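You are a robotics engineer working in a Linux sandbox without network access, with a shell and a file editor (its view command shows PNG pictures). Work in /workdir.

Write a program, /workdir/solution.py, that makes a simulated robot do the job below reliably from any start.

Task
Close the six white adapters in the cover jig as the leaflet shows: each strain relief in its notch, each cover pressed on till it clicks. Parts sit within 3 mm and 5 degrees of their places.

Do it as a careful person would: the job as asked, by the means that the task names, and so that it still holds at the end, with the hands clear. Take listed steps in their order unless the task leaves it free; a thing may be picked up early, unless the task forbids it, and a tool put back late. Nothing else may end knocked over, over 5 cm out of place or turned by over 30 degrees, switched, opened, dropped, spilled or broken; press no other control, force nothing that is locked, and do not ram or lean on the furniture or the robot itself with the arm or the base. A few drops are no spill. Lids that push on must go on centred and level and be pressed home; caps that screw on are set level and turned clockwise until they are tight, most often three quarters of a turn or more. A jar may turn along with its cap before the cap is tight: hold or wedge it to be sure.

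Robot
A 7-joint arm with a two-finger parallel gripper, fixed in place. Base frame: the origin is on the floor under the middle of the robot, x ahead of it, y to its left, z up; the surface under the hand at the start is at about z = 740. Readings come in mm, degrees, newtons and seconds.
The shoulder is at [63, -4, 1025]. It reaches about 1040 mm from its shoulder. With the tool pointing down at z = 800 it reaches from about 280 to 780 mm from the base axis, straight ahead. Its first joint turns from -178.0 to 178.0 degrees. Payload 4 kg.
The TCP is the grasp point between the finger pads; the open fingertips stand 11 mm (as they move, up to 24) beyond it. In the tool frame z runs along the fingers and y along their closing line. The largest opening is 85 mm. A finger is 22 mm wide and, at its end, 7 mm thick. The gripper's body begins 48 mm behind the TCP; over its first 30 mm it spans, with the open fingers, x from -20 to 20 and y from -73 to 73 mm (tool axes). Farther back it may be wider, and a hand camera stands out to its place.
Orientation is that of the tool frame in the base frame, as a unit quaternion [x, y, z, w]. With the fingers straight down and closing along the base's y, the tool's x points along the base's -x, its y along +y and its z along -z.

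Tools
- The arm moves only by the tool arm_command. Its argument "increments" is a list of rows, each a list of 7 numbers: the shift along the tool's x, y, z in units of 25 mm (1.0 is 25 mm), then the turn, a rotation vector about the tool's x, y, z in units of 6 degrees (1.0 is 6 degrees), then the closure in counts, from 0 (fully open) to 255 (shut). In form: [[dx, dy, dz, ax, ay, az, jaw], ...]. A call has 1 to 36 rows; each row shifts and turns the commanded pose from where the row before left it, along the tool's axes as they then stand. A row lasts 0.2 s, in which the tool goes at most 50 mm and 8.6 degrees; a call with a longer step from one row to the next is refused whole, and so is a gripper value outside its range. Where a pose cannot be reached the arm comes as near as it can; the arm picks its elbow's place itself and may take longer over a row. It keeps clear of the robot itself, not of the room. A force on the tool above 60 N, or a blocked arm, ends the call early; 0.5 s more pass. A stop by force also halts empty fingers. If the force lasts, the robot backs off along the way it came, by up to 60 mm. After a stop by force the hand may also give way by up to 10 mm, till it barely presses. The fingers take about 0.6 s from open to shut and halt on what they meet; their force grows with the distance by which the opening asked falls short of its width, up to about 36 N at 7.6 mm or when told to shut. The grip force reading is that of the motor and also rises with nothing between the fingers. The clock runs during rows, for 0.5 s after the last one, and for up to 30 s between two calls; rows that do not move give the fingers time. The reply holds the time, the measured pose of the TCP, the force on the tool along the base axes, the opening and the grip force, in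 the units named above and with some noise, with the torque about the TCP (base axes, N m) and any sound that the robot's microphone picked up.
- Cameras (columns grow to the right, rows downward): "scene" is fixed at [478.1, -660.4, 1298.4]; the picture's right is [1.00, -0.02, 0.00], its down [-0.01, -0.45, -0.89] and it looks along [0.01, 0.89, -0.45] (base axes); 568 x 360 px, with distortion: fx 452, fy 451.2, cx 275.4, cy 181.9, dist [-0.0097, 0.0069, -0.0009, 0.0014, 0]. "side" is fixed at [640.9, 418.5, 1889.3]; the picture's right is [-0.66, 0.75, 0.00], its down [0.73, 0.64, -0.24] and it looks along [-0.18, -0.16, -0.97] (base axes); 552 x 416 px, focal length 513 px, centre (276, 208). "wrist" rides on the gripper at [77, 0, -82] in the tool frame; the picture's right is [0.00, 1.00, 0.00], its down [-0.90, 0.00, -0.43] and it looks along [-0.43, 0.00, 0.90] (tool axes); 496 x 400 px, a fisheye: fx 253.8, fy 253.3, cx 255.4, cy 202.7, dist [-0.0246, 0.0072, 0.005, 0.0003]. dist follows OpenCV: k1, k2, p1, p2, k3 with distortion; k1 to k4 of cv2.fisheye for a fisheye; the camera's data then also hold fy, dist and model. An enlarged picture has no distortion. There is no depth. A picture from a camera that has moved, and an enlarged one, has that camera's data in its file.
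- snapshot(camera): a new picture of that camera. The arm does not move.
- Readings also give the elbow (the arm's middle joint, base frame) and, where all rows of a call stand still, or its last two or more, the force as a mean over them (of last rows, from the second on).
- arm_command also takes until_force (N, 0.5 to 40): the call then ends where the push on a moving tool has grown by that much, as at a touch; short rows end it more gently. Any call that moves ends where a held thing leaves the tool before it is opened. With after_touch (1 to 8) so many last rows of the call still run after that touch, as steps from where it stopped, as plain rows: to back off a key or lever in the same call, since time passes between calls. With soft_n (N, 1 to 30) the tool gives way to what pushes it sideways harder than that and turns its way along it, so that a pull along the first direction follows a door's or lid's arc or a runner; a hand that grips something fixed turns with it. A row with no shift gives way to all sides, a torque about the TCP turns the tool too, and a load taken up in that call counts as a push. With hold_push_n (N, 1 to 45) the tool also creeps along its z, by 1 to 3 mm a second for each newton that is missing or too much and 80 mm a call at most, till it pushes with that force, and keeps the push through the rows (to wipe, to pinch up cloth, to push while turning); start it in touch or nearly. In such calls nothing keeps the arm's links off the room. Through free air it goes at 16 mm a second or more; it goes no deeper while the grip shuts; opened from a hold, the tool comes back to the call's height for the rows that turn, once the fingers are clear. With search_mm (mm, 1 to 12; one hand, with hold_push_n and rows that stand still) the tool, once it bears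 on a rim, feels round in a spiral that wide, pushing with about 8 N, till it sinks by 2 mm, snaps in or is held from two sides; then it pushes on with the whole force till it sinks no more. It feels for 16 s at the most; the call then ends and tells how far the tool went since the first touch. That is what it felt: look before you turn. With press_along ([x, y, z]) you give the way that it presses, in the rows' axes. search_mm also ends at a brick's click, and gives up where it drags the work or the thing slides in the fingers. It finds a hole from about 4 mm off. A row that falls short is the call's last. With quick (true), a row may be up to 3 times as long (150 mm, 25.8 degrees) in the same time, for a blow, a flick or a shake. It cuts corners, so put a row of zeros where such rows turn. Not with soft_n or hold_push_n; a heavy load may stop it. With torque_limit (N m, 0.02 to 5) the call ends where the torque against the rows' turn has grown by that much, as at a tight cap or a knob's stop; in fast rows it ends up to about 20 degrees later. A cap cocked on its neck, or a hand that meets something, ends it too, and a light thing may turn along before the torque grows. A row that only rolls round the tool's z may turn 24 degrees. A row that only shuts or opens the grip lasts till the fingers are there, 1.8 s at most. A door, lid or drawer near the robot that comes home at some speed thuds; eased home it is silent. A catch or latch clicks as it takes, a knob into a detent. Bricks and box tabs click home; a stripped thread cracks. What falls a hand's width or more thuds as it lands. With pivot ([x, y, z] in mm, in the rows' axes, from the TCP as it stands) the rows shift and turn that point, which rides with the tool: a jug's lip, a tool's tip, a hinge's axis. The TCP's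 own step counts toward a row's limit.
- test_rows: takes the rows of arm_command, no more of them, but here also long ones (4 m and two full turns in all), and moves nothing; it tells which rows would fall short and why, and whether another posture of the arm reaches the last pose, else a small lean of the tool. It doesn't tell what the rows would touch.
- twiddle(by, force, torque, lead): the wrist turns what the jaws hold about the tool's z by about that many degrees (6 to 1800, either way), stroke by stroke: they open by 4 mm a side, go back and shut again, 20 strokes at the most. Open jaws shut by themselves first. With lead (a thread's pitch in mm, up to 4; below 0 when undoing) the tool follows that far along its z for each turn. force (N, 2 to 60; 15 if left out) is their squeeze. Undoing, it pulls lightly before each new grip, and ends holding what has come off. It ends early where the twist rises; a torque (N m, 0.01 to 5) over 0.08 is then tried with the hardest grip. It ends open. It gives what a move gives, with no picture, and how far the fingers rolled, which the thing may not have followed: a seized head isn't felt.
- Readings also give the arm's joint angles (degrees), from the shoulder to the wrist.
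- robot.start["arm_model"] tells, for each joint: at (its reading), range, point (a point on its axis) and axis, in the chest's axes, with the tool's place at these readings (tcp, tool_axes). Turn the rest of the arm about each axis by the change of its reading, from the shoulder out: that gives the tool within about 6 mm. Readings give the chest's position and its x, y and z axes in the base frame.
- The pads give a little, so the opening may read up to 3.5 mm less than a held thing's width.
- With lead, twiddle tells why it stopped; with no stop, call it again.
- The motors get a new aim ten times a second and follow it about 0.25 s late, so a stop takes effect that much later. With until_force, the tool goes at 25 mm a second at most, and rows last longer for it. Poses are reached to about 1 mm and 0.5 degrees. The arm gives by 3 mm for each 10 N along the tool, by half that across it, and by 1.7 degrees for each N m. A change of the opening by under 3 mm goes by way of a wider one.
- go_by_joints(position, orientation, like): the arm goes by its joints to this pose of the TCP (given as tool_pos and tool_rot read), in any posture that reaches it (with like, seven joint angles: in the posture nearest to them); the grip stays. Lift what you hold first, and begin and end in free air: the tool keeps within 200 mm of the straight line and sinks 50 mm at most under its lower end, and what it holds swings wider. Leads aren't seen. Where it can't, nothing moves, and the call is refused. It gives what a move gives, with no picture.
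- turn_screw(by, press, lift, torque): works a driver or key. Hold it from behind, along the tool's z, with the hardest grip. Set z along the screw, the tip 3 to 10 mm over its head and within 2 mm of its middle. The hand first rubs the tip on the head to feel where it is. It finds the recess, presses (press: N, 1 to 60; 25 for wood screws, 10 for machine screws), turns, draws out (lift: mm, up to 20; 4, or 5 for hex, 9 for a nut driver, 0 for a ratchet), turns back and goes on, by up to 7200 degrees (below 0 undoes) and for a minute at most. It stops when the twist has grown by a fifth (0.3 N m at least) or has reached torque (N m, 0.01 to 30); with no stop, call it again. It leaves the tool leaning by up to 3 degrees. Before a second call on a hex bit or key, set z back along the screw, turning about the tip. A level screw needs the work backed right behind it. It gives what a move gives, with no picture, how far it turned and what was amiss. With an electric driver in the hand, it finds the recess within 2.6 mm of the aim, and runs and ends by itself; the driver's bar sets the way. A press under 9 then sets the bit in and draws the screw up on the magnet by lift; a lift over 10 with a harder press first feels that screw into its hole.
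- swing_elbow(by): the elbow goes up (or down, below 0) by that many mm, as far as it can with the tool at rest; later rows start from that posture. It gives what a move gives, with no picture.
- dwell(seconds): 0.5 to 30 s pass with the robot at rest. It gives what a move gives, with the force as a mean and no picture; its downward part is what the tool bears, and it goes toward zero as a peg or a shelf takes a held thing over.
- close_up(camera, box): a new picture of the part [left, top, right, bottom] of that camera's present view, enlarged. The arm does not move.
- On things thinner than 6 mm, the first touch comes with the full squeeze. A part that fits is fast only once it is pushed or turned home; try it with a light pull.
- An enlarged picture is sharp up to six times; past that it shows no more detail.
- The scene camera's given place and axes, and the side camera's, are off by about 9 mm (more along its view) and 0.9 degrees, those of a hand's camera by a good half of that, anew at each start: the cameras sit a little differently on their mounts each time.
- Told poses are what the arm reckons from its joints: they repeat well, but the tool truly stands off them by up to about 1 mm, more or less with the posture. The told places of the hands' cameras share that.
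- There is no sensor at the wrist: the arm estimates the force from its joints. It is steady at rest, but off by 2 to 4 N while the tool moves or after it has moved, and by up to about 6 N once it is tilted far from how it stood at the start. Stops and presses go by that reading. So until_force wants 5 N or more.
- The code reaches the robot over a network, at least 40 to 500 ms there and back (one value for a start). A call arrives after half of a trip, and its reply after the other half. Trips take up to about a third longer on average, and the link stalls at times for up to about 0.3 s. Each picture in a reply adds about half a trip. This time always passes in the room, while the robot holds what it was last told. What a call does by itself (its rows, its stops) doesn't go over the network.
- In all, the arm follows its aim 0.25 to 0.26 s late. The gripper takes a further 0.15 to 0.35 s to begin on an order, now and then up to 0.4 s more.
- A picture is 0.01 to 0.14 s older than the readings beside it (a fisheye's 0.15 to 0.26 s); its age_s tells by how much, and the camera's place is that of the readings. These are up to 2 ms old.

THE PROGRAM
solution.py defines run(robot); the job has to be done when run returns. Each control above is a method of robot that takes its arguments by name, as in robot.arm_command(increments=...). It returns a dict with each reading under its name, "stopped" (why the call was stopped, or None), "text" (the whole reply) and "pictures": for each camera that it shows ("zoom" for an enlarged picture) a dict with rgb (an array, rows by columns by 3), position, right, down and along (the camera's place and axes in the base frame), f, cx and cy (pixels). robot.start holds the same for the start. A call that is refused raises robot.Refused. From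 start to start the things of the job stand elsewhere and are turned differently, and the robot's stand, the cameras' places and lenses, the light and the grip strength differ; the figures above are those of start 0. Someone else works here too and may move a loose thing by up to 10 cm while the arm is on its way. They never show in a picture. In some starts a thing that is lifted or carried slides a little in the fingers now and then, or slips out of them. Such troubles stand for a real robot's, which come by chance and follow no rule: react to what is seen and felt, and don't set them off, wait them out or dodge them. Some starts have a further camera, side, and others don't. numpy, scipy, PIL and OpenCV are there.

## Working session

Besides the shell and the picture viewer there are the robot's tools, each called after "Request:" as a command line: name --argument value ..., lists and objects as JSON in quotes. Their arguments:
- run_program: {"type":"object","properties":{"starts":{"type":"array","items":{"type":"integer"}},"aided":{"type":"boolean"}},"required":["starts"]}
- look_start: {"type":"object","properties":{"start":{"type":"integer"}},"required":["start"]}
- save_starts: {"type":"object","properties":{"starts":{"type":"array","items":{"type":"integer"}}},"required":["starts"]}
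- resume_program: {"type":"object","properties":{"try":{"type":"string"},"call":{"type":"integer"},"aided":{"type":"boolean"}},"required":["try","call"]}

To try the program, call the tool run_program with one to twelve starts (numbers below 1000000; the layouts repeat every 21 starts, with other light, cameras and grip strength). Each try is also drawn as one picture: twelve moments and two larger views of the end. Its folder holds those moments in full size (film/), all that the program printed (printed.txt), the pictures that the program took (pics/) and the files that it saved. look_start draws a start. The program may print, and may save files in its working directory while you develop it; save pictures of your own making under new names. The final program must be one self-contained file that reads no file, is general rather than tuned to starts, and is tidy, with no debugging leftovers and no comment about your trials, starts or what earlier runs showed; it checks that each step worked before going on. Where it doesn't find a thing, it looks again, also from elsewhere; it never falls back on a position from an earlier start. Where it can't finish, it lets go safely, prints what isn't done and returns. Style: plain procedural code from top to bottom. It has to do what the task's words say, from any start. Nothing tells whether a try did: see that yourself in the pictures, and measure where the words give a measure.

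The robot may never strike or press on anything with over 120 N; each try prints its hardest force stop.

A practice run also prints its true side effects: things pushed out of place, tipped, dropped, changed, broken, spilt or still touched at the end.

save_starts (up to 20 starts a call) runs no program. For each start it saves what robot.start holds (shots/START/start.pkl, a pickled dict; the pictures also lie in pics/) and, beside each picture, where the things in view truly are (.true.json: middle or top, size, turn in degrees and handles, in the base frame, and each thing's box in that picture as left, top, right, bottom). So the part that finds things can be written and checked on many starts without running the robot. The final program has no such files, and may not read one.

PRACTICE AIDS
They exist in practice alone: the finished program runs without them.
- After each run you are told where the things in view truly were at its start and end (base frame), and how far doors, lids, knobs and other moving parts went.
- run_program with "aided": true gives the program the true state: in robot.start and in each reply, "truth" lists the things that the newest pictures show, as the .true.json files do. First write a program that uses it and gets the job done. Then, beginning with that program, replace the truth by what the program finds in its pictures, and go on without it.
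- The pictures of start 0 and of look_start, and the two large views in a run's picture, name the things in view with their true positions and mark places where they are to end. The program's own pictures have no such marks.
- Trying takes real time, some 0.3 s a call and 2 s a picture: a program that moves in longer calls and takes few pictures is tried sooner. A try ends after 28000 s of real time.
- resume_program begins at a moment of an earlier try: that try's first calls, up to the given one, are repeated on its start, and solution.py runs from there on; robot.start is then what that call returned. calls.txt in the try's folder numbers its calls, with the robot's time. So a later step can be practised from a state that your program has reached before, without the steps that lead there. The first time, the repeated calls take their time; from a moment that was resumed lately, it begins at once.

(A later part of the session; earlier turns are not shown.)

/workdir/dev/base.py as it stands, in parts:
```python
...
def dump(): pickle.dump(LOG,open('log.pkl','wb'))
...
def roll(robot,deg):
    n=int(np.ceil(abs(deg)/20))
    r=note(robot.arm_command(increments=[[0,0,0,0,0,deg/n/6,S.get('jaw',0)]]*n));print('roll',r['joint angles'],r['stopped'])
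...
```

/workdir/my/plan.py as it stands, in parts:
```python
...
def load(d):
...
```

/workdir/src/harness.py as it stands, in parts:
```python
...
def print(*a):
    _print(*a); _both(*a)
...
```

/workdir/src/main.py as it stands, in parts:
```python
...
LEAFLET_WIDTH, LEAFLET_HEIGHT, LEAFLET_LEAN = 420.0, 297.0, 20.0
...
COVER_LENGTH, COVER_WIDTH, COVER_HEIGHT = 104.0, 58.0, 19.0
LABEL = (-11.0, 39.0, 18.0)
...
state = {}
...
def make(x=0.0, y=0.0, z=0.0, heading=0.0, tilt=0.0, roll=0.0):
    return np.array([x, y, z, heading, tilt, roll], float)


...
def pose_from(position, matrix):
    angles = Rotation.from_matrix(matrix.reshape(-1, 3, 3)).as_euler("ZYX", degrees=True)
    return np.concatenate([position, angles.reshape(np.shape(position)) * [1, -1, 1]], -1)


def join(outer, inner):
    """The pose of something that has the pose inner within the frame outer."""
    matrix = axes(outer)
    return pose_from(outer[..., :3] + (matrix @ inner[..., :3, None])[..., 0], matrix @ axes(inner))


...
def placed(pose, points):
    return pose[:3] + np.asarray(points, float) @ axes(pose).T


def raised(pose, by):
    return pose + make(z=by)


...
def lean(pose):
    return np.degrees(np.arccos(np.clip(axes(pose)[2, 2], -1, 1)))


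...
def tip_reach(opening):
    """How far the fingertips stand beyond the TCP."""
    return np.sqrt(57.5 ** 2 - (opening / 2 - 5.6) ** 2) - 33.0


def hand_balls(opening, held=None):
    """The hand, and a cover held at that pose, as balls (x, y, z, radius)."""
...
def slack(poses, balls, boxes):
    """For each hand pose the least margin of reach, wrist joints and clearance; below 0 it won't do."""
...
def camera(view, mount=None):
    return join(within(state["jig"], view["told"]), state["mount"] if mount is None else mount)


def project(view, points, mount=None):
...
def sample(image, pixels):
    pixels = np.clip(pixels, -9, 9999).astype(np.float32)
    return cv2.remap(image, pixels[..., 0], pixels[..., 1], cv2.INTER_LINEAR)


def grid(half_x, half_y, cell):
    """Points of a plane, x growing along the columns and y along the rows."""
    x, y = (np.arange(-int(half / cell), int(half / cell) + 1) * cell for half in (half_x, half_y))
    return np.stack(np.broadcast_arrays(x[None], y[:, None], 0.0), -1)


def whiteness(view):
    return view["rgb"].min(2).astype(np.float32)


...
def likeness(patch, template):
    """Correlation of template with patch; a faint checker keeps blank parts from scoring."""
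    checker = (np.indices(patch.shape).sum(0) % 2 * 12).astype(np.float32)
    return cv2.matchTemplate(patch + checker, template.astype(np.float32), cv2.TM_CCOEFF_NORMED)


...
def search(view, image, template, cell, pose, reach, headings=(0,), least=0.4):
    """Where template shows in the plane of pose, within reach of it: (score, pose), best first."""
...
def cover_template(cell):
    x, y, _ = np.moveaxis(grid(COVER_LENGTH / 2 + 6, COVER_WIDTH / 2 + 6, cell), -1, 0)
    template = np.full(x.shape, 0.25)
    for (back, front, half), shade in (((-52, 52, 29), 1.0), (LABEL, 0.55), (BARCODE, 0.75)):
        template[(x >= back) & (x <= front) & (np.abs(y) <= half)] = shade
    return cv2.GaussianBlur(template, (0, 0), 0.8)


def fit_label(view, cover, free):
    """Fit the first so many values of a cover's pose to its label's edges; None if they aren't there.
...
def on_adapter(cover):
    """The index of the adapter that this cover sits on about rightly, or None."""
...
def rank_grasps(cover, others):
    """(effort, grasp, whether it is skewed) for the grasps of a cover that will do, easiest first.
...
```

```bash
cd /workdir; cat > my/quad2.py <<'E'
import pickle,cv2,numpy as np,glob,sys,time,re
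sys.path.insert(0,'src')
import main as m
from main import *
np.set_printoptions(precision=1,suppress=True,linewidth=200)
def label_guesses(view):
    image = cv2.GaussianBlur(whiteness(view), (0, 0), 1.0)
    back, front, half = LABEL
    corners = np.array([(back, -half, 0), (front, -half, 0), (front, half, 0), (back, half, 0)])
    lens = np.array([[view["f"], 0, view["cx"]], [0, view["f"], view["cy"]], [0, 0, 1]])
    for level in range(50, 250, 8):
        for contour in cv2.findContours((image < level).astype(np.uint8), cv2.RETR_LIST, cv2.CHAIN_APPROX_NONE)[0]:
            if cv2.contourArea(contour, True) > -600: continue
            hull = cv2.convexHull(contour, clockwise=True)
            quad = cv2.approxPolyDP(hull, 0.04 * cv2.arcLength(hull, True), True)[:, 0].astype(np.float32)
            if len(quad) != 4:
                continue
            for turn in range(4):
              for spin, shift in zip(*cv2.solvePnPGeneric(corners, np.roll(quad, turn, 0), lens, None, flags=cv2.SOLVEPNP_IPPE)[1:3]):
                pose = join(camera(view), pose_from(shift[:, 0], cv2.Rodrigues(spin)[0]))
                if lean(pose) < 70 and -15 < pose[2] < 85: yield pose
T=cover_template(1.0)
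def resemblance(view,pose):
    patch=sample(whiteness(view),project(view,placed(pose,grid(COVER_LENGTH/2+6,COVER_WIDTH/2+6,1.0))))
    return float(likeness(patch[8:-8,8:-8].copy(),T[8:-8,8:-8].copy())[0,0])
out=[]
for d in sorted(glob.glob('runs/041_*')):
    L=pickle.load(open(d+'/log.pkl','rb'))
    cl=[eval(x) for x in re.findall(r'@ DROP.*closed (\[.*?\])',open(d+'/printed.txt').read())]
    g = re.search(r'^jig \[(.*?)\] leaflet \[(.*?)\] wall (\S+)', open(d+'/printed.txt').read(), re.M)
    for v in L:
        if v.get('tag') and v['tag'][1]=='drop':
            state.update(jig=v['jig'],mount=v['mount'],adapters=v['adapters'])
            t=time.time(); ps=sorted([(resemblance(v,p),p) for p in label_guesses(v)],key=lambda x:-x[0]); found=[]
            print(d[-2:],v['call'],len(ps),round(time.time()-t,2))
            for e,p in ps:
                if e<0.4 or any(np.linalg.norm(placed(p,[14,0,0])-placed(q,[14,0,0]))<30 for q in found): continue
                c=fit_label(v,p,6)
                print('    ',round(e,2),p,c,None if c is None else round(resemblance(v,c),2))
                if c is not None: found.append(c)
            out.append((d,v['call'],v['jig'],v['adapters'],found,cl.pop(0),np.array(g[2].split(),float),float(g[3])))
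pickle.dump(out,open('my/strays.pkl','wb'))
E
python3 my/quad2.py
```

```text
42 200 56 0.59
     0.84 [-16.9 178.5  51.6  14.9   4.3  10.2] [-17.2 178.5  53.8  15.5   4.9   9.7] 0.83
     0.69 [ -5.6 181.2  15.1  16.3  41.7  -2.2] None None
     0.52 [ -65.1  221.8   26.1 -169.3  -62.8    4.8] None None
     0.5 [-37.4 132.2  20.7 -62.   57.3 -26.4] None None
     0.47 [-35.2 134.4  32.2 -59.6  59.8 -29.7] None None
     0.44 [-33.9 138.2  54.4 -81.4 -33.5  -0.1] None None
     0.42 [-32.  140.3  65.5 -80.8 -35.7   1.8] None None
42 341 55 0.58
     0.85 [  -4.  -218.6   32.2   -0.1    0.2    1.8] [  -4.6 -217.2   36.5   -0.4    0.3    0.1] 0.83
     0.79 [  -3.2 -154.9   31.8   -4.6   -2.6   27. ] [  -4.  -154.8   37.6   -4.5   -2.4   26.4] 0.76
     0.74 [   7.  -222.3   15.5  -11.3  -27.7  -27.1] None None
     0.73 [   7.8 -155.4  -11.7   -7.3  -14.4  -13.8] None None
     0.7 [   6.4 -227.9   -1.6   12.6   38.4  -15.1] None None
     0.42 [   7.7 -145.8   82.1 -107.8   64.4   14.9] None None
     0.41 [   7.7 -145.5   83.2 -107.8   64.    14.9] None None
44 217 42 0.46
     0.83 [ -1.2 214.6  31.9   0.3   1.7   2.4] [ -2.2 215.6  36.9  -0.1   0.    0.1] 0.81
44 337 54 0.54
     0.85 [ -16.1 -279.1   29.4  -59.8  -24.1   16.7] [ -16.5 -278.8   37.6  -59.5  -25.2   17. ] 0.82
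45 222 76 0.77
     0.91 [-56.9 260.9  28.   58.9  -8.3 -41.9] [-57.1 260.6  33.7  59.   -8.3 -41.8] 0.88
     0.46 [  9.7 210.   16.4 -15.8 -52.5 -26.4] None None
     0.42 [-45.7 267.5  76.3 166.5  64.3 -18.7] None None
45 344 101 0.96
     0.86 [ -33.5 -292.    23.5  -24.6   -0.1   50.4] [ -33.5 -291.7   26.2  -24.8   -0.1   49.2] 0.76
     0.69 [  10.3 -208.2   11.1    9.3  -30.4   14.3] None None
     0.57 [  10.2 -202.8   -8.9  -14.4   41.7   24.7] None None
     0.51 [   1.1 -212.3   25.6   -9.9   33.7    0. ] None None
     0.48 [  -3.2 -213.9   31.8   -0.     1.    -0.7] [  -3.8 -215.3   37.2   -0.     0.1    0. ] 0.42
50 202 49 0.58
     0.82 [-10.9 154.2  49.1  13.6   5.4   6.4] [-11.3 154.4  53.   13.9   1.7   3.9] 0.81
     0.71 [  4.8 215.5  27.6   7.9 -25.4  29.6] None None
     0.71 [  27.3  163.3   13.5 -166.    58.9    2.9] None None
     0.7 [  4.4 220.3  11.1 -10.6  37.8   4.7] None None
     0.56 [ 12.1 201.5  46.   92.7  67.8  -2.2] None None
     0.55 [ -65.6  141.1   52.4 -151.8  -58.3   13. ] None None
     0.51 [  3.2 168.5  73.4 -93.   53.8  20.6] None None
     0.51 [ 13.3 159.8  37.5  14.  -58.9  -2.9] None None
     0.49 [ 10.4 200.4  61.4  78.6 -37.7 -14.9] None None
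     0.44 [ 20.4 207.8  11.1  79.6 -44.8 -34.2] None None
50 358 66 0.69
     0.8 [  -3.6 -127.9   32.5   -0.1   -1.3   -1.7] [  -4.1 -129.5   37.     0.3   -0.5    0.2] 0.79
     0.74 [  33.9 -113.8  -12.4 -151.6   56.   -32.5] None None
     0.72 [  31.3 -183.3   35.3   -1.9  -14.9  -35.3] [  29.8 -183.7   43.2   -2.2  -14.4  -35.3] 0.69
     0.7 [  35.2 -181.7   12.2   -2.2  -10.6  -31. ] [  34.4 -183.    29.7   -1.7  -19.   -30.8] 0.67
     0.61 [  57.8 -188.   -10.8   87.7  -49.3    0.4] None None
     0.59 [  20.1 -121.2   10.9   28.4  -56.    32.5] None None
     0.59 [ -41.4 -169.4    5.7  162.3  -20.1  -51.2] None None
     0.58 [ -45.4 -175.7   20.9   75.7   68.4   -2.7] None None
     0.56 [ -45.2 -164.8  -11.4  170.8   30.3   30.3] None None
     0.55 [ -42.4 -167.6   -4.7  166.7   53.5   44.3] None None
     0.55 [ -45.1 -166.2   -7.3  168.5    4.4  -40.1] None None
     0.51 [ -35.5 -178.5   56.7  122.7  -47.2   56.3] None None
     0.51 [ -43.3 -167.2   -3.7 -178.8   29.7  -14.3] None None
     0.5 [ -42.  -168.     5.2  177.6    1.2    0.2] None None
     0.47 [ -40.9 -164.3   54.5  -67.9   53.2  -38.2] None None
     0.47 [ -34.6 -179.9   76.9  112.1  -53.2   38.2] None None
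     0.46 [ -42.6 -178.4   50.4   48.7   65.6   32.8] None None
     0.45 [ -41.4 -183.1   55.5   58.4   60.1   34.7] None None
     0.44 [ -33.8 -183.7   82.8  106.3  -49.    22.3] None None
     0.43 [ -39.  -166.1   61.7  -73.7   49.   -22.3] None None
     0.42 [ -45.7 -162.5   36.1  -57.3   47.2  -56.3] None None
     0.41 [ -42.9 -165.7   46.9 -104.3  -68.4    2.7] None None
     0.41 [-41.7 -43.7 -13.  103.6 -39.2  27.3] None None
51 200 37 0.48
     0.76 [ -6.1 198.5  51.5  26.8   6.1  -8.2] [ -6.1 198.3  56.2  27.1  -1.4  -1. ] 0.74
51 298 41 0.5
     0.8 [ -76.9 -285.6   22.9   32.6    7.7   21.4] [ -77.2 -285.8   25.2   32.8    7.8   19.7] 0.78
     0.73 [ -65.7 -277.8   -5.9   31.5  -28.8   -2.5] None None
     0.73 [ -69.6 -280.3  -10.7   32.3   33.7    1.1] None None
     0.67 [ -83.2 -248.7   38.7  131.5  -67.8   11. ] None None
     0.42 [ -90.2 -240.7   12.8  -48.5   67.8  -11. ] None None
51 450 81 0.83
     0.81 [  -3.4 -131.5   32.6   -0.3   -0.3    3.5] [  -4.2 -129.6   37.6   -0.2   -0.7   -0.1] 0.78
     0.76 [-3.3 46.  30.  -0.9  0.7 -0.1] [-4.4 42.8 37.9 -0.2 -0.9 -0.8] 0.74
     0.75 [ 1.2 55.3  5.7 -1.   1.4 10.5] [-0.4 48.1 23.7  3.8 -8.4 11.7] 0.73
     0.72 [  7.2 -52.8  21.9  -3.  -28.6  -8.6] None None
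     0.71 [ -1.1 -53.9  28.7   0.1  25.9  13.6] None None
     0.7 [ -0.2 -52.9  40.8  -1.2 -16.8 -17.3] None None
     0.68 [  6.6 -53.5   3.6  -1.2  39.4   5.5] None None
     0.67 [ 10.3  61.1  -5.1   9.1 -25.9  19.3] None None
     0.65 [ 10.8 -51.8   5.7  -2.6 -33.6  -0.6] None None
     0.65 [  1.3 -54.1  34.3   1.9  39.1  17.7] None None
     0.6 [  2.1 -52.6  52.6  -1.  -28.9 -22.9] None None
     0.59 [ 10.5 -52.1 -14.5  -1.   45.   -1.8] None None
     0.5 [  38.1 -143.9   -2.8  141.8   52.8   55.5] None None
     0.48 [ 16.7 -49.5  -8.6  -9.5 -41.8  -7.2] None None
53 217 40 0.46
     0.73 [107.2 238.1  21.3   0.9 -42.7   0.4] [106.3 239.   32.8  -0.9 -43.7  -3.5] 0.68
     0.69 [ -5.7 206.9   6.2   3.3  19.6 -11.5] None None
     0.45 [  3.2 209.6  25.1 -12.7 -56.6 -12.9] None None
53 321 42 0.48
     0.82 [  -3.6 -217.9   33.5   -0.6    1.1    1.2] [  -3.9 -217.9   37.4   -0.2   -0.5    0.6] 0.81
     0.7 [   8.2 -217.2   -1.6   -2.2   43.2    3.1] None None
53 648 29 0.36
     0.78 [  -3.3 -110.5   50.6  -34.5    4.9   -7.7] [  -3.7 -110.6   55.7  -34.4    0.6    0.1] 0.76
57 213 26 0.32
     0.67 [-19.3 215.   56.3  20.5  18.9   8.2] [-19.4 216.   56.3  22.3  -0.1  -1.2] 0.75
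     0.49 [  6.6 231.5  -2.7 -73.5  51.8  12.5] None None
57 297 51 0.54
     0.82 [  -2.5 -218.6   30.2   -0.4    3.5   -1.3] [  -3.1 -219.5   37.3    0.    -0.3    0.1] 0.8
59 213 60 0.61
     0.85 [-43.3 252.4  35.3 -48.1  34.7 -12.4] [-43.4 251.9  41.6 -47.6  35.2 -12.5] 0.79
     0.68 [-38.5 248.2   6.8 -50.8  48.2  -4.4] None None
59 320 27 0.33
     0.67 [  26.5 -182.9   40.1   -6.5  -10.8  -43.3] [  26.2 -183.2   41.9   -6.4  -10.8  -41.8] 0.59
     0.5 [ -50.9 -173.8   11.3  119.4  -46.8   45.4] None None
```

```bash
cd /workdir; python3 -c "import cv2;print(cv2.__version__, hasattr(cv2,'approxPolyN'))"; cat > my/feas.py <<'E'
import pickle,cv2,numpy as np,sys,itertools
sys.path.insert(0,'src')
import main as m
from main import *
np.set_printoptions(precision=1,suppress=True,linewidth=200)
S=pickle.load(open('my/strays.pkl','rb'))
def obst():
    boxes = [(make(-11, 0, -4), (86, 263, 4)), (make(state["wall"] + 100, 0, 0), (100, 2000, 2000))]
    for i,adapter in enumerate(state["adapters"]):
        if i in state['closed']: boxes += [(raised(adapter, 19), (52, 29, 19))]
        else: boxes += [(raised(adapter, 10.5), (52, 29, 10.5)), (raised(adapter, 16), (42, 19, 16))]
        boxes+=[(raised(adapter, 5), (60, 39, 5))]
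    behind = make(100, 0, LEAFLET_HEIGHT / 2 - 50)
    boxes.append((join(state["leaflet"], behind), (100, state["leaflet width"] / 2, LEAFLET_HEIGHT / 2 + 50)))
    return boxes
def g(heading,offset,tilt,over,roll):
    tip, angle = tip_reach(COVER_WIDTH), np.radians(tilt)
    height = over - COVER_HEIGHT + tip * np.cos(angle) + 11 * abs(np.sin(angle))
    return join(join(make(heading=heading),make(0,0,-9,0,0,roll)), make(offset - (tip - 10) * np.sin(angle), 0, height+9, 0, tilt))
for d,call,jig,ad,found,closed,leaf,wall in S:
    state.update({'jig':jig,'adapters':ad,'closed':set(closed),'leaflet':leaf,'leaflet width':430,'wall':wall})
    for c in found:
        if on_adapter(c) is not None or (lean(c)<3 and abs(c[2]-37)<2): continue
        print(d[-2:],call,c,'old',len(rank_grasps(c,[])))
        for opening in (79,70):
          for margin in (0,-3):
            res=[]
            for over,roll in ((4.5,(0,)),(10,(0,)),(10,(-10,10))):
                kinds=list(itertools.product((0,180),(0,-15,15,-30,30),(-40,-30,-20,-10,0,10,20,30,40),(over,),roll))
                G=np.array([g(*k) for k in kinds]); P=join(c,G)
                s=np.minimum(slack(P,hand_balls(opening),obst()),slack(join(c,G+make(z=30)),hand_balls(opening),obst()))
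                res.append(f"{(s>=margin).sum():3d}({s.max():5.1f})")
            print('       ',opening,margin,*res)
E
python3 my/feas.py
```

```text
4.12.0 True
42 200 [-17.2 178.5  53.8  15.5   4.9   9.7] old 0
        79 0  50(  6.1)  59( 11.3)  55( 12.3)
        79 -3  64(  6.1)  64( 11.3)  97( 12.3)
        70 0  29(  5.7)  59( 10.2)  43(  9.4)
        70 -3  62(  5.7)  64( 10.2)  91(  9.4)
42 341 [  -4.  -154.8   37.6   -4.5   -2.4   26.4] old 0
        79 0   0(-15.0)   0(-15.2)   0(-12.8)
        79 -3   0(-15.0)   0(-15.2)   0(-12.8)
        70 0   0(-15.5)   0(-11.2)   0( -9.4)
        70 -3   0(-15.5)   0(-11.2)   0( -9.4)
44 337 [ -16.5 -278.8   37.6  -59.5  -25.2   17. ] old 111
        79 0  50( 15.8)  48( 20.5)  77( 25.5)
        79 -3  50( 15.8)  50( 20.5)  86( 25.5)
        70 0  50( 17.2)  48( 20.2)  77( 24.8)
        70 -3  50( 17.2)  50( 20.2)  86( 24.8)
45 222 [-57.1 260.6  33.7  59.   -8.3 -41.8] old 18
        79 0  27(  4.3)  66(  8.3)  65( 13.2)
        79 -3  55(  4.3)  72(  8.3) 103( 13.2)
        70 0  35(  5.1)  67(  8.9)  78( 13.4)
        70 -3  55(  5.1)  72(  8.9) 111( 13.4)
45 344 [ -33.5 -291.7   26.2  -24.8   -0.1   49.2] old 0
        79 0   0( -5.9)   0( -2.3)  58(  4.3)
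        79 -3   0( -5.9)  56( -2.3)  60(  4.3)
        70 0   0( -4.3)   0( -0.7)  58(  5.0)
        70 -3   0( -4.3)  56( -0.7)  60(  5.0)
50 202 [-11.3 154.4  53.   13.9   1.7   3.9] old 2
        79 0  32(  7.1)  34( 12.6)  94(  5.2)
        79 -3  47(  7.1)  47( 12.6) 103(  5.2)
        70 0  32(  4.2)  34(  9.6)  94(  3.3)
        70 -3  47(  4.2)  47(  9.6) 103(  3.3)
50 358 [  29.8 -183.7   43.2   -2.2  -14.4  -35.3] old 0
        79 0   0(-10.5)   0( -9.2)   0( -7.6)
        79 -3   0(-10.5)   0( -9.2)   0( -7.6)
        70 0   0(-10.2)   0( -9.2)   0( -7.3)
        70 -3   0(-10.2)   0( -9.2)   0( -7.3)
50 358 [  34.4 -183.    29.7   -1.7  -19.   -30.8] old 0
        79 0   0(-16.3)   0(-13.4)   0( -9.2)
        79 -3   0(-16.3)   0(-13.4)   0( -9.2)
        70 0   0(-15.5)   0(-13.0)   0( -9.7)
        70 -3   0(-15.5)   0(-13.0)   0( -9.7)
51 200 [ -6.1 198.3  56.2  27.1  -1.4  -1. ] old 15
        79 0  28(  8.4)  27( 13.0)  86( 15.7)
        79 -3  29(  8.4)  29( 13.0)  92( 15.7)
        70 0  28(  3.7)  27(  9.2)  86( 14.1)
        70 -3  29(  3.7)  29(  9.2)  92( 14.1)
51 298 [ -77.2 -285.8   25.2   32.8    7.8   19.7] old 162
        79 0  88( 15.2)  88( 18.4) 154( 23.9)
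        79 -3  90( 15.2)  90( 18.4) 158( 23.9)
        70 0  88( 12.3)  88( 17.4) 154( 22.2)
        70 -3  90( 12.3)  90( 17.4) 158( 22.2)
51 450 [-0.4 48.1 23.7  3.8 -8.4 11.7] old 0
        79 0   0( -1.2)  17(  2.9)   5(  0.9)
        79 -3   8( -1.2)  37(  2.9)  16(  0.9)
        70 0   0( -4.9)   0( -2.1)   0( -3.7)
        70 -3   0( -4.9)   8( -2.1)   0( -3.7)
53 217 [106.3 239.   32.8  -0.9 -43.7  -3.5] old 25
        79 0   5( 15.2)   5( 13.8)  11( 18.8)
        79 -3   6( 15.2)   6( 13.8)  12( 18.8)
        70 0   5( 15.2)   5( 13.8)  11( 18.8)
        70 -3   6( 15.2)   6( 13.8)  12( 18.8)
53 648 [  -3.7 -110.6   55.7  -34.4    0.6    0.1] old 37
        79 0  67(  7.4)  68( 12.5) 111( 13.9)
        79 -3  76(  7.4)  78( 12.5) 113( 13.9)
        70 0  67(  3.4)  68(  8.9) 111( 13.8)
        70 -3  76(  3.4)  78(  8.9) 113( 13.8)
57 213 [-19.4 216.   56.3  22.3  -0.1  -1.2] old 10
        79 0  29(  8.7)  29( 13.0) 108( 18.7)
        79 -3  31(  8.7)  31( 13.0) 116( 18.7)
        70 0  29(  4.2)  29(  9.3) 108( 15.1)
        70 -3  31(  4.2)  31(  9.3) 116( 15.1)
59 213 [-43.4 251.9  41.6 -47.6  35.2 -12.5] old 141
        79 0  78( 19.5)  80( 23.8) 147( 22.1)
        79 -3  79( 19.5)  80( 23.8) 151( 22.1)
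        70 0  78( 17.3)  80( 21.7) 147( 19.0)
        70 -3  79( 17.3)  80( 21.7) 151( 19.0)
59 320 [  26.2 -183.2   41.9   -6.4  -10.8  -41.8] old 0
        79 0   0(-11.7)   0(-10.5)   0( -8.0)
        79 -3   0(-11.7)   0(-10.5)   0( -8.0)
        70 0   0(-11.3)   0(-10.4)   0( -7.1)
        70 -3   0(-11.3)   0(-10.4)   0( -7.1)
```

```bash
cd /workdir; python3 - <<'E'
t=open('my/quad2.py').read()
t=t.replace('''            hull = cv2.convexHull(contour, clockwise=True)
            quad = cv2.approxPolyDP(hull, 0.04 * cv2.arcLength(hull, True), True)[:, 0].astype(np.float32)
            if len(quad) != 4:
                continue
''','''            quad = cv2.approxPolyN(contour.astype(np.float32), 4).reshape(-1,2)
            if len(quad)!=4 or cv2.contourArea(quad) > 1.3*cv2.contourArea(contour): continue
            if cv2.contourArea(quad,True)>0: quad=quad[::-1].copy()
''').replace("if e<0.4","if e<0.6").replace("my/strays.pkl","my/strays3.pkl")
open('my/quad3.py','w').write(t)
E
python3 my/quad3.py
```

```text
42 200 29 0.3
     0.83 [-16.4 178.5  50.8  15.6   1.8   7.2] [-17.2 178.5  53.8  15.5   4.9   9.7] 0.83
42 341 48 0.4
     0.85 [  -4.1 -218.5   32.7   -0.2    0.6    1.3] [  -4.6 -217.2   36.5   -0.4    0.3    0.1] 0.83
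     0.77 [  -3.5 -154.8   35.2   -4.8   -2.4   25.5] [  -4.  -154.8   37.6   -4.5   -2.4   26.4] 0.76
     0.64 [   7.  -155.6    8.7   -6.1  -23.    -7.1] None None
     0.63 [   6.4 -156.3   -5.3   -3.5   34.8    1.8] None None
44 217 29 0.29
     0.82 [ -1.4 215.4  36.6  -0.3  -3.1   1.1] [ -2.2 215.6  36.9  -0.1   0.    0.1] 0.81
44 337 43 0.37
     0.85 [ -16.2 -279.    31.6  -59.6  -24.2   17. ] [ -16.5 -278.8   37.6  -59.5  -25.2   17. ] 0.82
45 222 70 0.58
     0.9 [-56.8 260.7  30.1  59.3  -7.9 -42.6] [-57.1 260.6  33.6  59.   -8.3 -41.8] 0.88
45 344 110 0.92
     0.86 [ -33.5 -292.    21.1  -24.9    0.2   50.4] [ -33.5 -291.7   26.2  -24.8   -0.1   49.1] 0.76
     0.63 [   8.9 -213.1   25.9   11.8  -32.1   18.5] None None
50 202 24 0.24
     0.81 [-10.7 154.3  53.2  14.1  -1.2   5.9] [-11.3 154.4  53.   13.9   1.8   4. ] 0.81
50 358 45 0.38
     0.79 [  -3.8 -129.1   35.6   -0.4    1.6   -0.9] [  -4.1 -129.5   37.1    0.3   -0.6    0.2] 0.79
     0.67 [  30.7 -183.4   37.9   -1.6  -14.3  -33.6] [  29.8 -183.7   43.2   -2.2  -14.4  -35.3] 0.69
51 200 14 0.17
     0.74 [ -5.6 198.3  58.6  27.   -6.1   1.6] [ -6.1 198.3  56.2  27.1  -1.4  -1. ] 0.74
51 298 43 0.4
     0.78 [ -76.8 -285.6   23.1   32.2   10.4   19.4] [ -77.2 -285.8   25.2   32.8    7.9   19.7] 0.78
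     0.65 [ -82.6 -249.6   45.8  131.7  -68.    11.5] None None
51 450 69 0.62
     0.81 [  -3.6 -130.8   34.1   -0.2   -0.9    0.3] [  -4.2 -129.6   37.6   -0.2   -0.7   -0.1] 0.78
     0.76 [ -3.7 -53.8  38.4   0.1   1.2   9.9] [ -4.3 -54.   40.9  -0.    0.3  13.1] 0.76
     0.69 [-3.8 43.9 36.  -0.5 -1.5  1.8] [-4.4 42.8 37.9 -0.2 -0.9 -0.8] 0.74
     0.63 [  8.1  57.3   1.9 -21.1  39.7  34.4] None None
     0.63 [  8.7  50.4  18.8  13.4 -31.1  21.9] None None
53 217 28 0.29
     0.72 [107.  238.4  26.4   0.7 -43.1   0. ] [106.4 238.5  31.7   2.1 -43.6   0.3] 0.67
     0.7 [ -2.1 208.8  16.6   3.3  21.2  -8.9] None None
53 321 22 0.25
     0.82 [  -3.1 -217.6   38.8   -0.7   -7.8   -2.3] [  -3.9 -217.9   37.4   -0.2   -0.5    0.6] 0.81
53 648 39 0.41
     0.78 [  -3.4 -110.7   54.   -34.3   -0.5   -3.1] [  -3.7 -110.6   55.7  -34.4    0.6    0.1] 0.76
57 213 21 0.27
     0.62 [-19.4 215.1  60.1  19.9  22.8   8.3] [-19.4 216.   56.3  22.3  -0.1  -1.2] 0.75
57 297 35 0.35
     0.82 [  -2.6 -218.8   32.1   -0.1    1.4    1.9] [  -3.1 -219.5   37.2    0.    -0.3    0.1] 0.8
59 213 48 0.44
     0.84 [-43.3 252.1  36.8 -48.   35.  -12.1] [-43.3 251.9  41.6 -47.6  35.2 -12.5] 0.79
59 320 16 0.19
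```

```bash
cd /workdir; sed -i 's/if e<0.6/if e<0.5/' my/quad3.py; python3 my/quad3.py | grep -A4 '^59 320'; python3 - <<'E'
t=open('my/feas.py').read()
t=t.replace("S=pickle.load(open('my/strays.pkl','rb'))","S=pickle.load(open('my/strays3.pkl','rb'))[:-1]+pickle.load(open('my/strays.pkl','rb'))[-1:]")
t=t.replace("(0,-15,15,-30,30)","(0,-15,15,-30,30,42,-42)").replace("for opening in (79,70)","for opening in (79,68)").replace("for margin in (0,-3)","for margin in (-3,)")
open('my/feas.py','w').write(t)
open('my/feas2.py','w').write(t.replace("[(raised(adapter, 10.5), (52, 29, 10.5)), (raised(adapter, 16), (42, 19, 16))]","[(raised(adapter, 16), (52, 29, 16))]"))
E
python3 my/feas.py > /tmp/a; python3 my/feas2.py > /tmp/b; paste /tmp/a /tmp/b | cut -c1-130
```

```text
59 320 16 0.19
     0.55 [  26.3 -182.9   42.3   -6.9  -11.8  -42. ] [  26.2 -183.2   41.9   -6.4  -10.8  -41.8] 0.59
42 200 [-17.2 178.5  53.8  15.5   4.9   9.7] old 0	42 200 [-17.2 178.5  53.8  15.5   4.9   9.7] old 0
        79 -3  90(  7.9)  90( 13.1) 135( 13.3)	        79 -3  90(  6.9)  90( 12.3) 127( 13.3)
        68 -3  83(  7.3)  90( 12.0) 113(  9.9)	        68 -3  76(  4.4)  90(  9.7) 109(  9.9)
42 341 [  -4.  -154.8   37.6   -4.5   -2.4   26.4] old 0	42 341 [  -4.  -154.8   37.6   -4.5   -2.4   26.4] old 0
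        79 -3   0(-13.9)   0(-13.3)   0(-11.8)	        79 -3   0(-13.9)   0(-13.3)   0(-11.8)
        68 -3   0(-10.2)   0(-10.1)   0( -7.8)	        68 -3   0(-10.2)   0(-10.1)   0( -7.8)
44 337 [ -16.5 -278.8   37.6  -59.5  -25.2   17. ] old 111	44 337 [ -16.5 -278.8   37.6  -59.5  -25.2   17. ] old 111
        79 -3  70( 16.1)  70( 20.5) 122( 25.5)	        79 -3  70( 16.1)  70( 20.5) 122( 25.5)
        68 -3  70( 17.5)  70( 20.5) 122( 24.6)	        68 -3  70( 17.5)  70( 20.5) 122( 24.6)
45 222 [-57.1 260.6  33.6  59.   -8.3 -41.8] old 17	45 222 [-57.1 260.6  33.6  59.   -8.3 -41.8] old 17
        79 -3  82(  5.9)  99( 10.9) 150( 15.4)	        79 -3  82(  5.9)  99( 10.9) 150( 15.4)
        68 -3  82(  5.2)  99(  9.1) 174( 13.6)	        68 -3  82(  5.2)  99(  9.1) 174( 13.6)
45 344 [ -33.5 -291.7   26.2  -24.8   -0.1   49.1] old 0	45 344 [ -33.5 -291.7   26.2  -24.8   -0.1   49.1] old 0
        79 -3   0( -5.9)  78( -2.3)  84(  4.3)	        79 -3   0( -5.9)  78( -2.3)  84(  4.3)
        68 -3   0( -3.9)  78( -0.3)  84(  5.2)	        68 -3   0( -3.9)  78( -0.3)  84(  5.2)
50 202 [-11.3 154.4  53.   13.9   1.8   4. ] old 2	50 202 [-11.3 154.4  53.   13.9   1.8   4. ] old 2
        79 -3  62(  7.7)  64( 13.1) 143(  6.8)	        79 -3  62(  7.5)  64( 13.0) 143(  5.7)
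        68 -3  62(  4.0)  64(  9.3) 143(  4.4)	        68 -3  62(  4.0)  64(  9.3) 143(  3.4)
50 358 [  29.8 -183.7   43.2   -2.2  -14.4  -35.3] old 0	50 358 [  29.8 -183.7   43.2   -2.2  -14.4  -35.3] old 0
        79 -3   0( -9.0)   0( -5.5)   1( -2.4)	        79 -3   0( -9.0)   0( -5.5)   1( -2.4)
        68 -3   0( -8.1)   0( -4.6)   1( -1.4)	        68 -3   0( -8.1)   0( -4.6)   1( -1.4)
51 200 [ -6.1 198.3  56.2  27.1  -1.4  -1. ] old 15	51 200 [ -6.1 198.3  56.2  27.1  -1.4  -1. ] old 15
        79 -3  41(  9.5)  41( 14.5) 128( 15.7)	        79 -3  41(  9.5)  41( 14.5) 128( 12.6)
        68 -3  41(  5.1)  41( 10.5) 128( 13.3)	        68 -3  41(  5.1)  41( 10.5) 128( 11.2)
51 298 [ -77.2 -285.8   25.2   32.8    7.9   19.7] old 162	51 298 [ -77.2 -285.8   25.2   32.8    7.9   19.7] old 162
        79 -3 124( 15.2) 124( 18.6) 222( 23.9)	        79 -3 122( 13.2) 124( 18.3) 222( 23.9)
        68 -3 124( 12.2) 124( 17.3) 222( 21.8)	        68 -3 122( 11.7) 124( 16.3) 220( 21.4)
51 450 [ -4.3 -54.   40.9  -0.    0.3  13.1] old 0	51 450 [ -4.3 -54.   40.9  -0.    0.3  13.1] old 0
        79 -3   0( -4.3)   0( -4.5)  65( -2.4)	        79 -3   0( -4.3)   0( -4.5)  65( -2.4)
        68 -3  10( -2.8) 100(  0.6)  66(  2.6)	        68 -3  10( -2.8) 100(  0.6)  66(  1.6)
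53 217 [106.4 238.5  31.7   2.1 -43.6   0.3] old 24	53 217 [106.4 238.5  31.7   2.1 -43.6   0.3] old 24
        79 -3   9( 12.5)   9( 12.3)  13( 28.3)	        79 -3   9( 12.5)   9( 12.3)  13( 28.3)
        68 -3   9( 12.5)   9( 12.3)  13( 28.3)	        68 -3   9( 12.5)   9( 12.3)  13( 28.3)
53 648 [  -3.7 -110.6   55.7  -34.4    0.6    0.1] old 37	53 648 [  -3.7 -110.6   55.7  -34.4    0.6    0.1] old 37
        79 -3 106( 10.2) 108( 12.6) 157( 13.9)	        79 -3 106( 10.2) 108( 12.6) 157( 12.3)
        68 -3 106(  4.8) 108(  9.5) 157( 13.9)	        68 -3 106(  4.8) 108(  9.5) 157( 10.1)
57 213 [-19.4 216.   56.3  22.3  -0.1  -1.2] old 10	57 213 [-19.4 216.   56.3  22.3  -0.1  -1.2] old 10
        79 -3  43(  9.7)  43( 13.8) 162( 18.7)	        79 -3  43(  9.7)  43( 13.8) 162( 18.7)
        68 -3  43(  7.8)  43( 11.4) 162( 14.3)	        68 -3  43(  7.8)  43( 11.4) 162( 14.3)
59 213 [-43.3 251.9  41.6 -47.6  35.2 -12.5] old 141	59 213 [-43.3 251.9  41.6 -47.6  35.2 -12.5] old 141
        79 -3 110( 19.5) 111( 23.8) 211( 24.8)	        79 -3 110( 19.5) 111( 23.8) 211( 24.8)
        68 -3 110( 16.9) 111( 21.3) 211( 20.6)	        68 -3 110( 16.9) 111( 21.3) 211( 20.6)
59 320 [  26.2 -183.2   41.9   -6.4  -10.8  -41.8] old 0	59 320 [  26.2 -183.2   41.9   -6.4  -10.8  -41.8] old 0
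        79 -3   0( -7.6)   0( -6.5)   6( -1.6)	        79 -3   0( -8.0)   0( -6.8)   2( -1.6)
        68 -3   0( -6.9)   0( -5.1)   6( -0.5)	        68 -3   0( -7.9)   0( -6.6)   2( -1.5)
```

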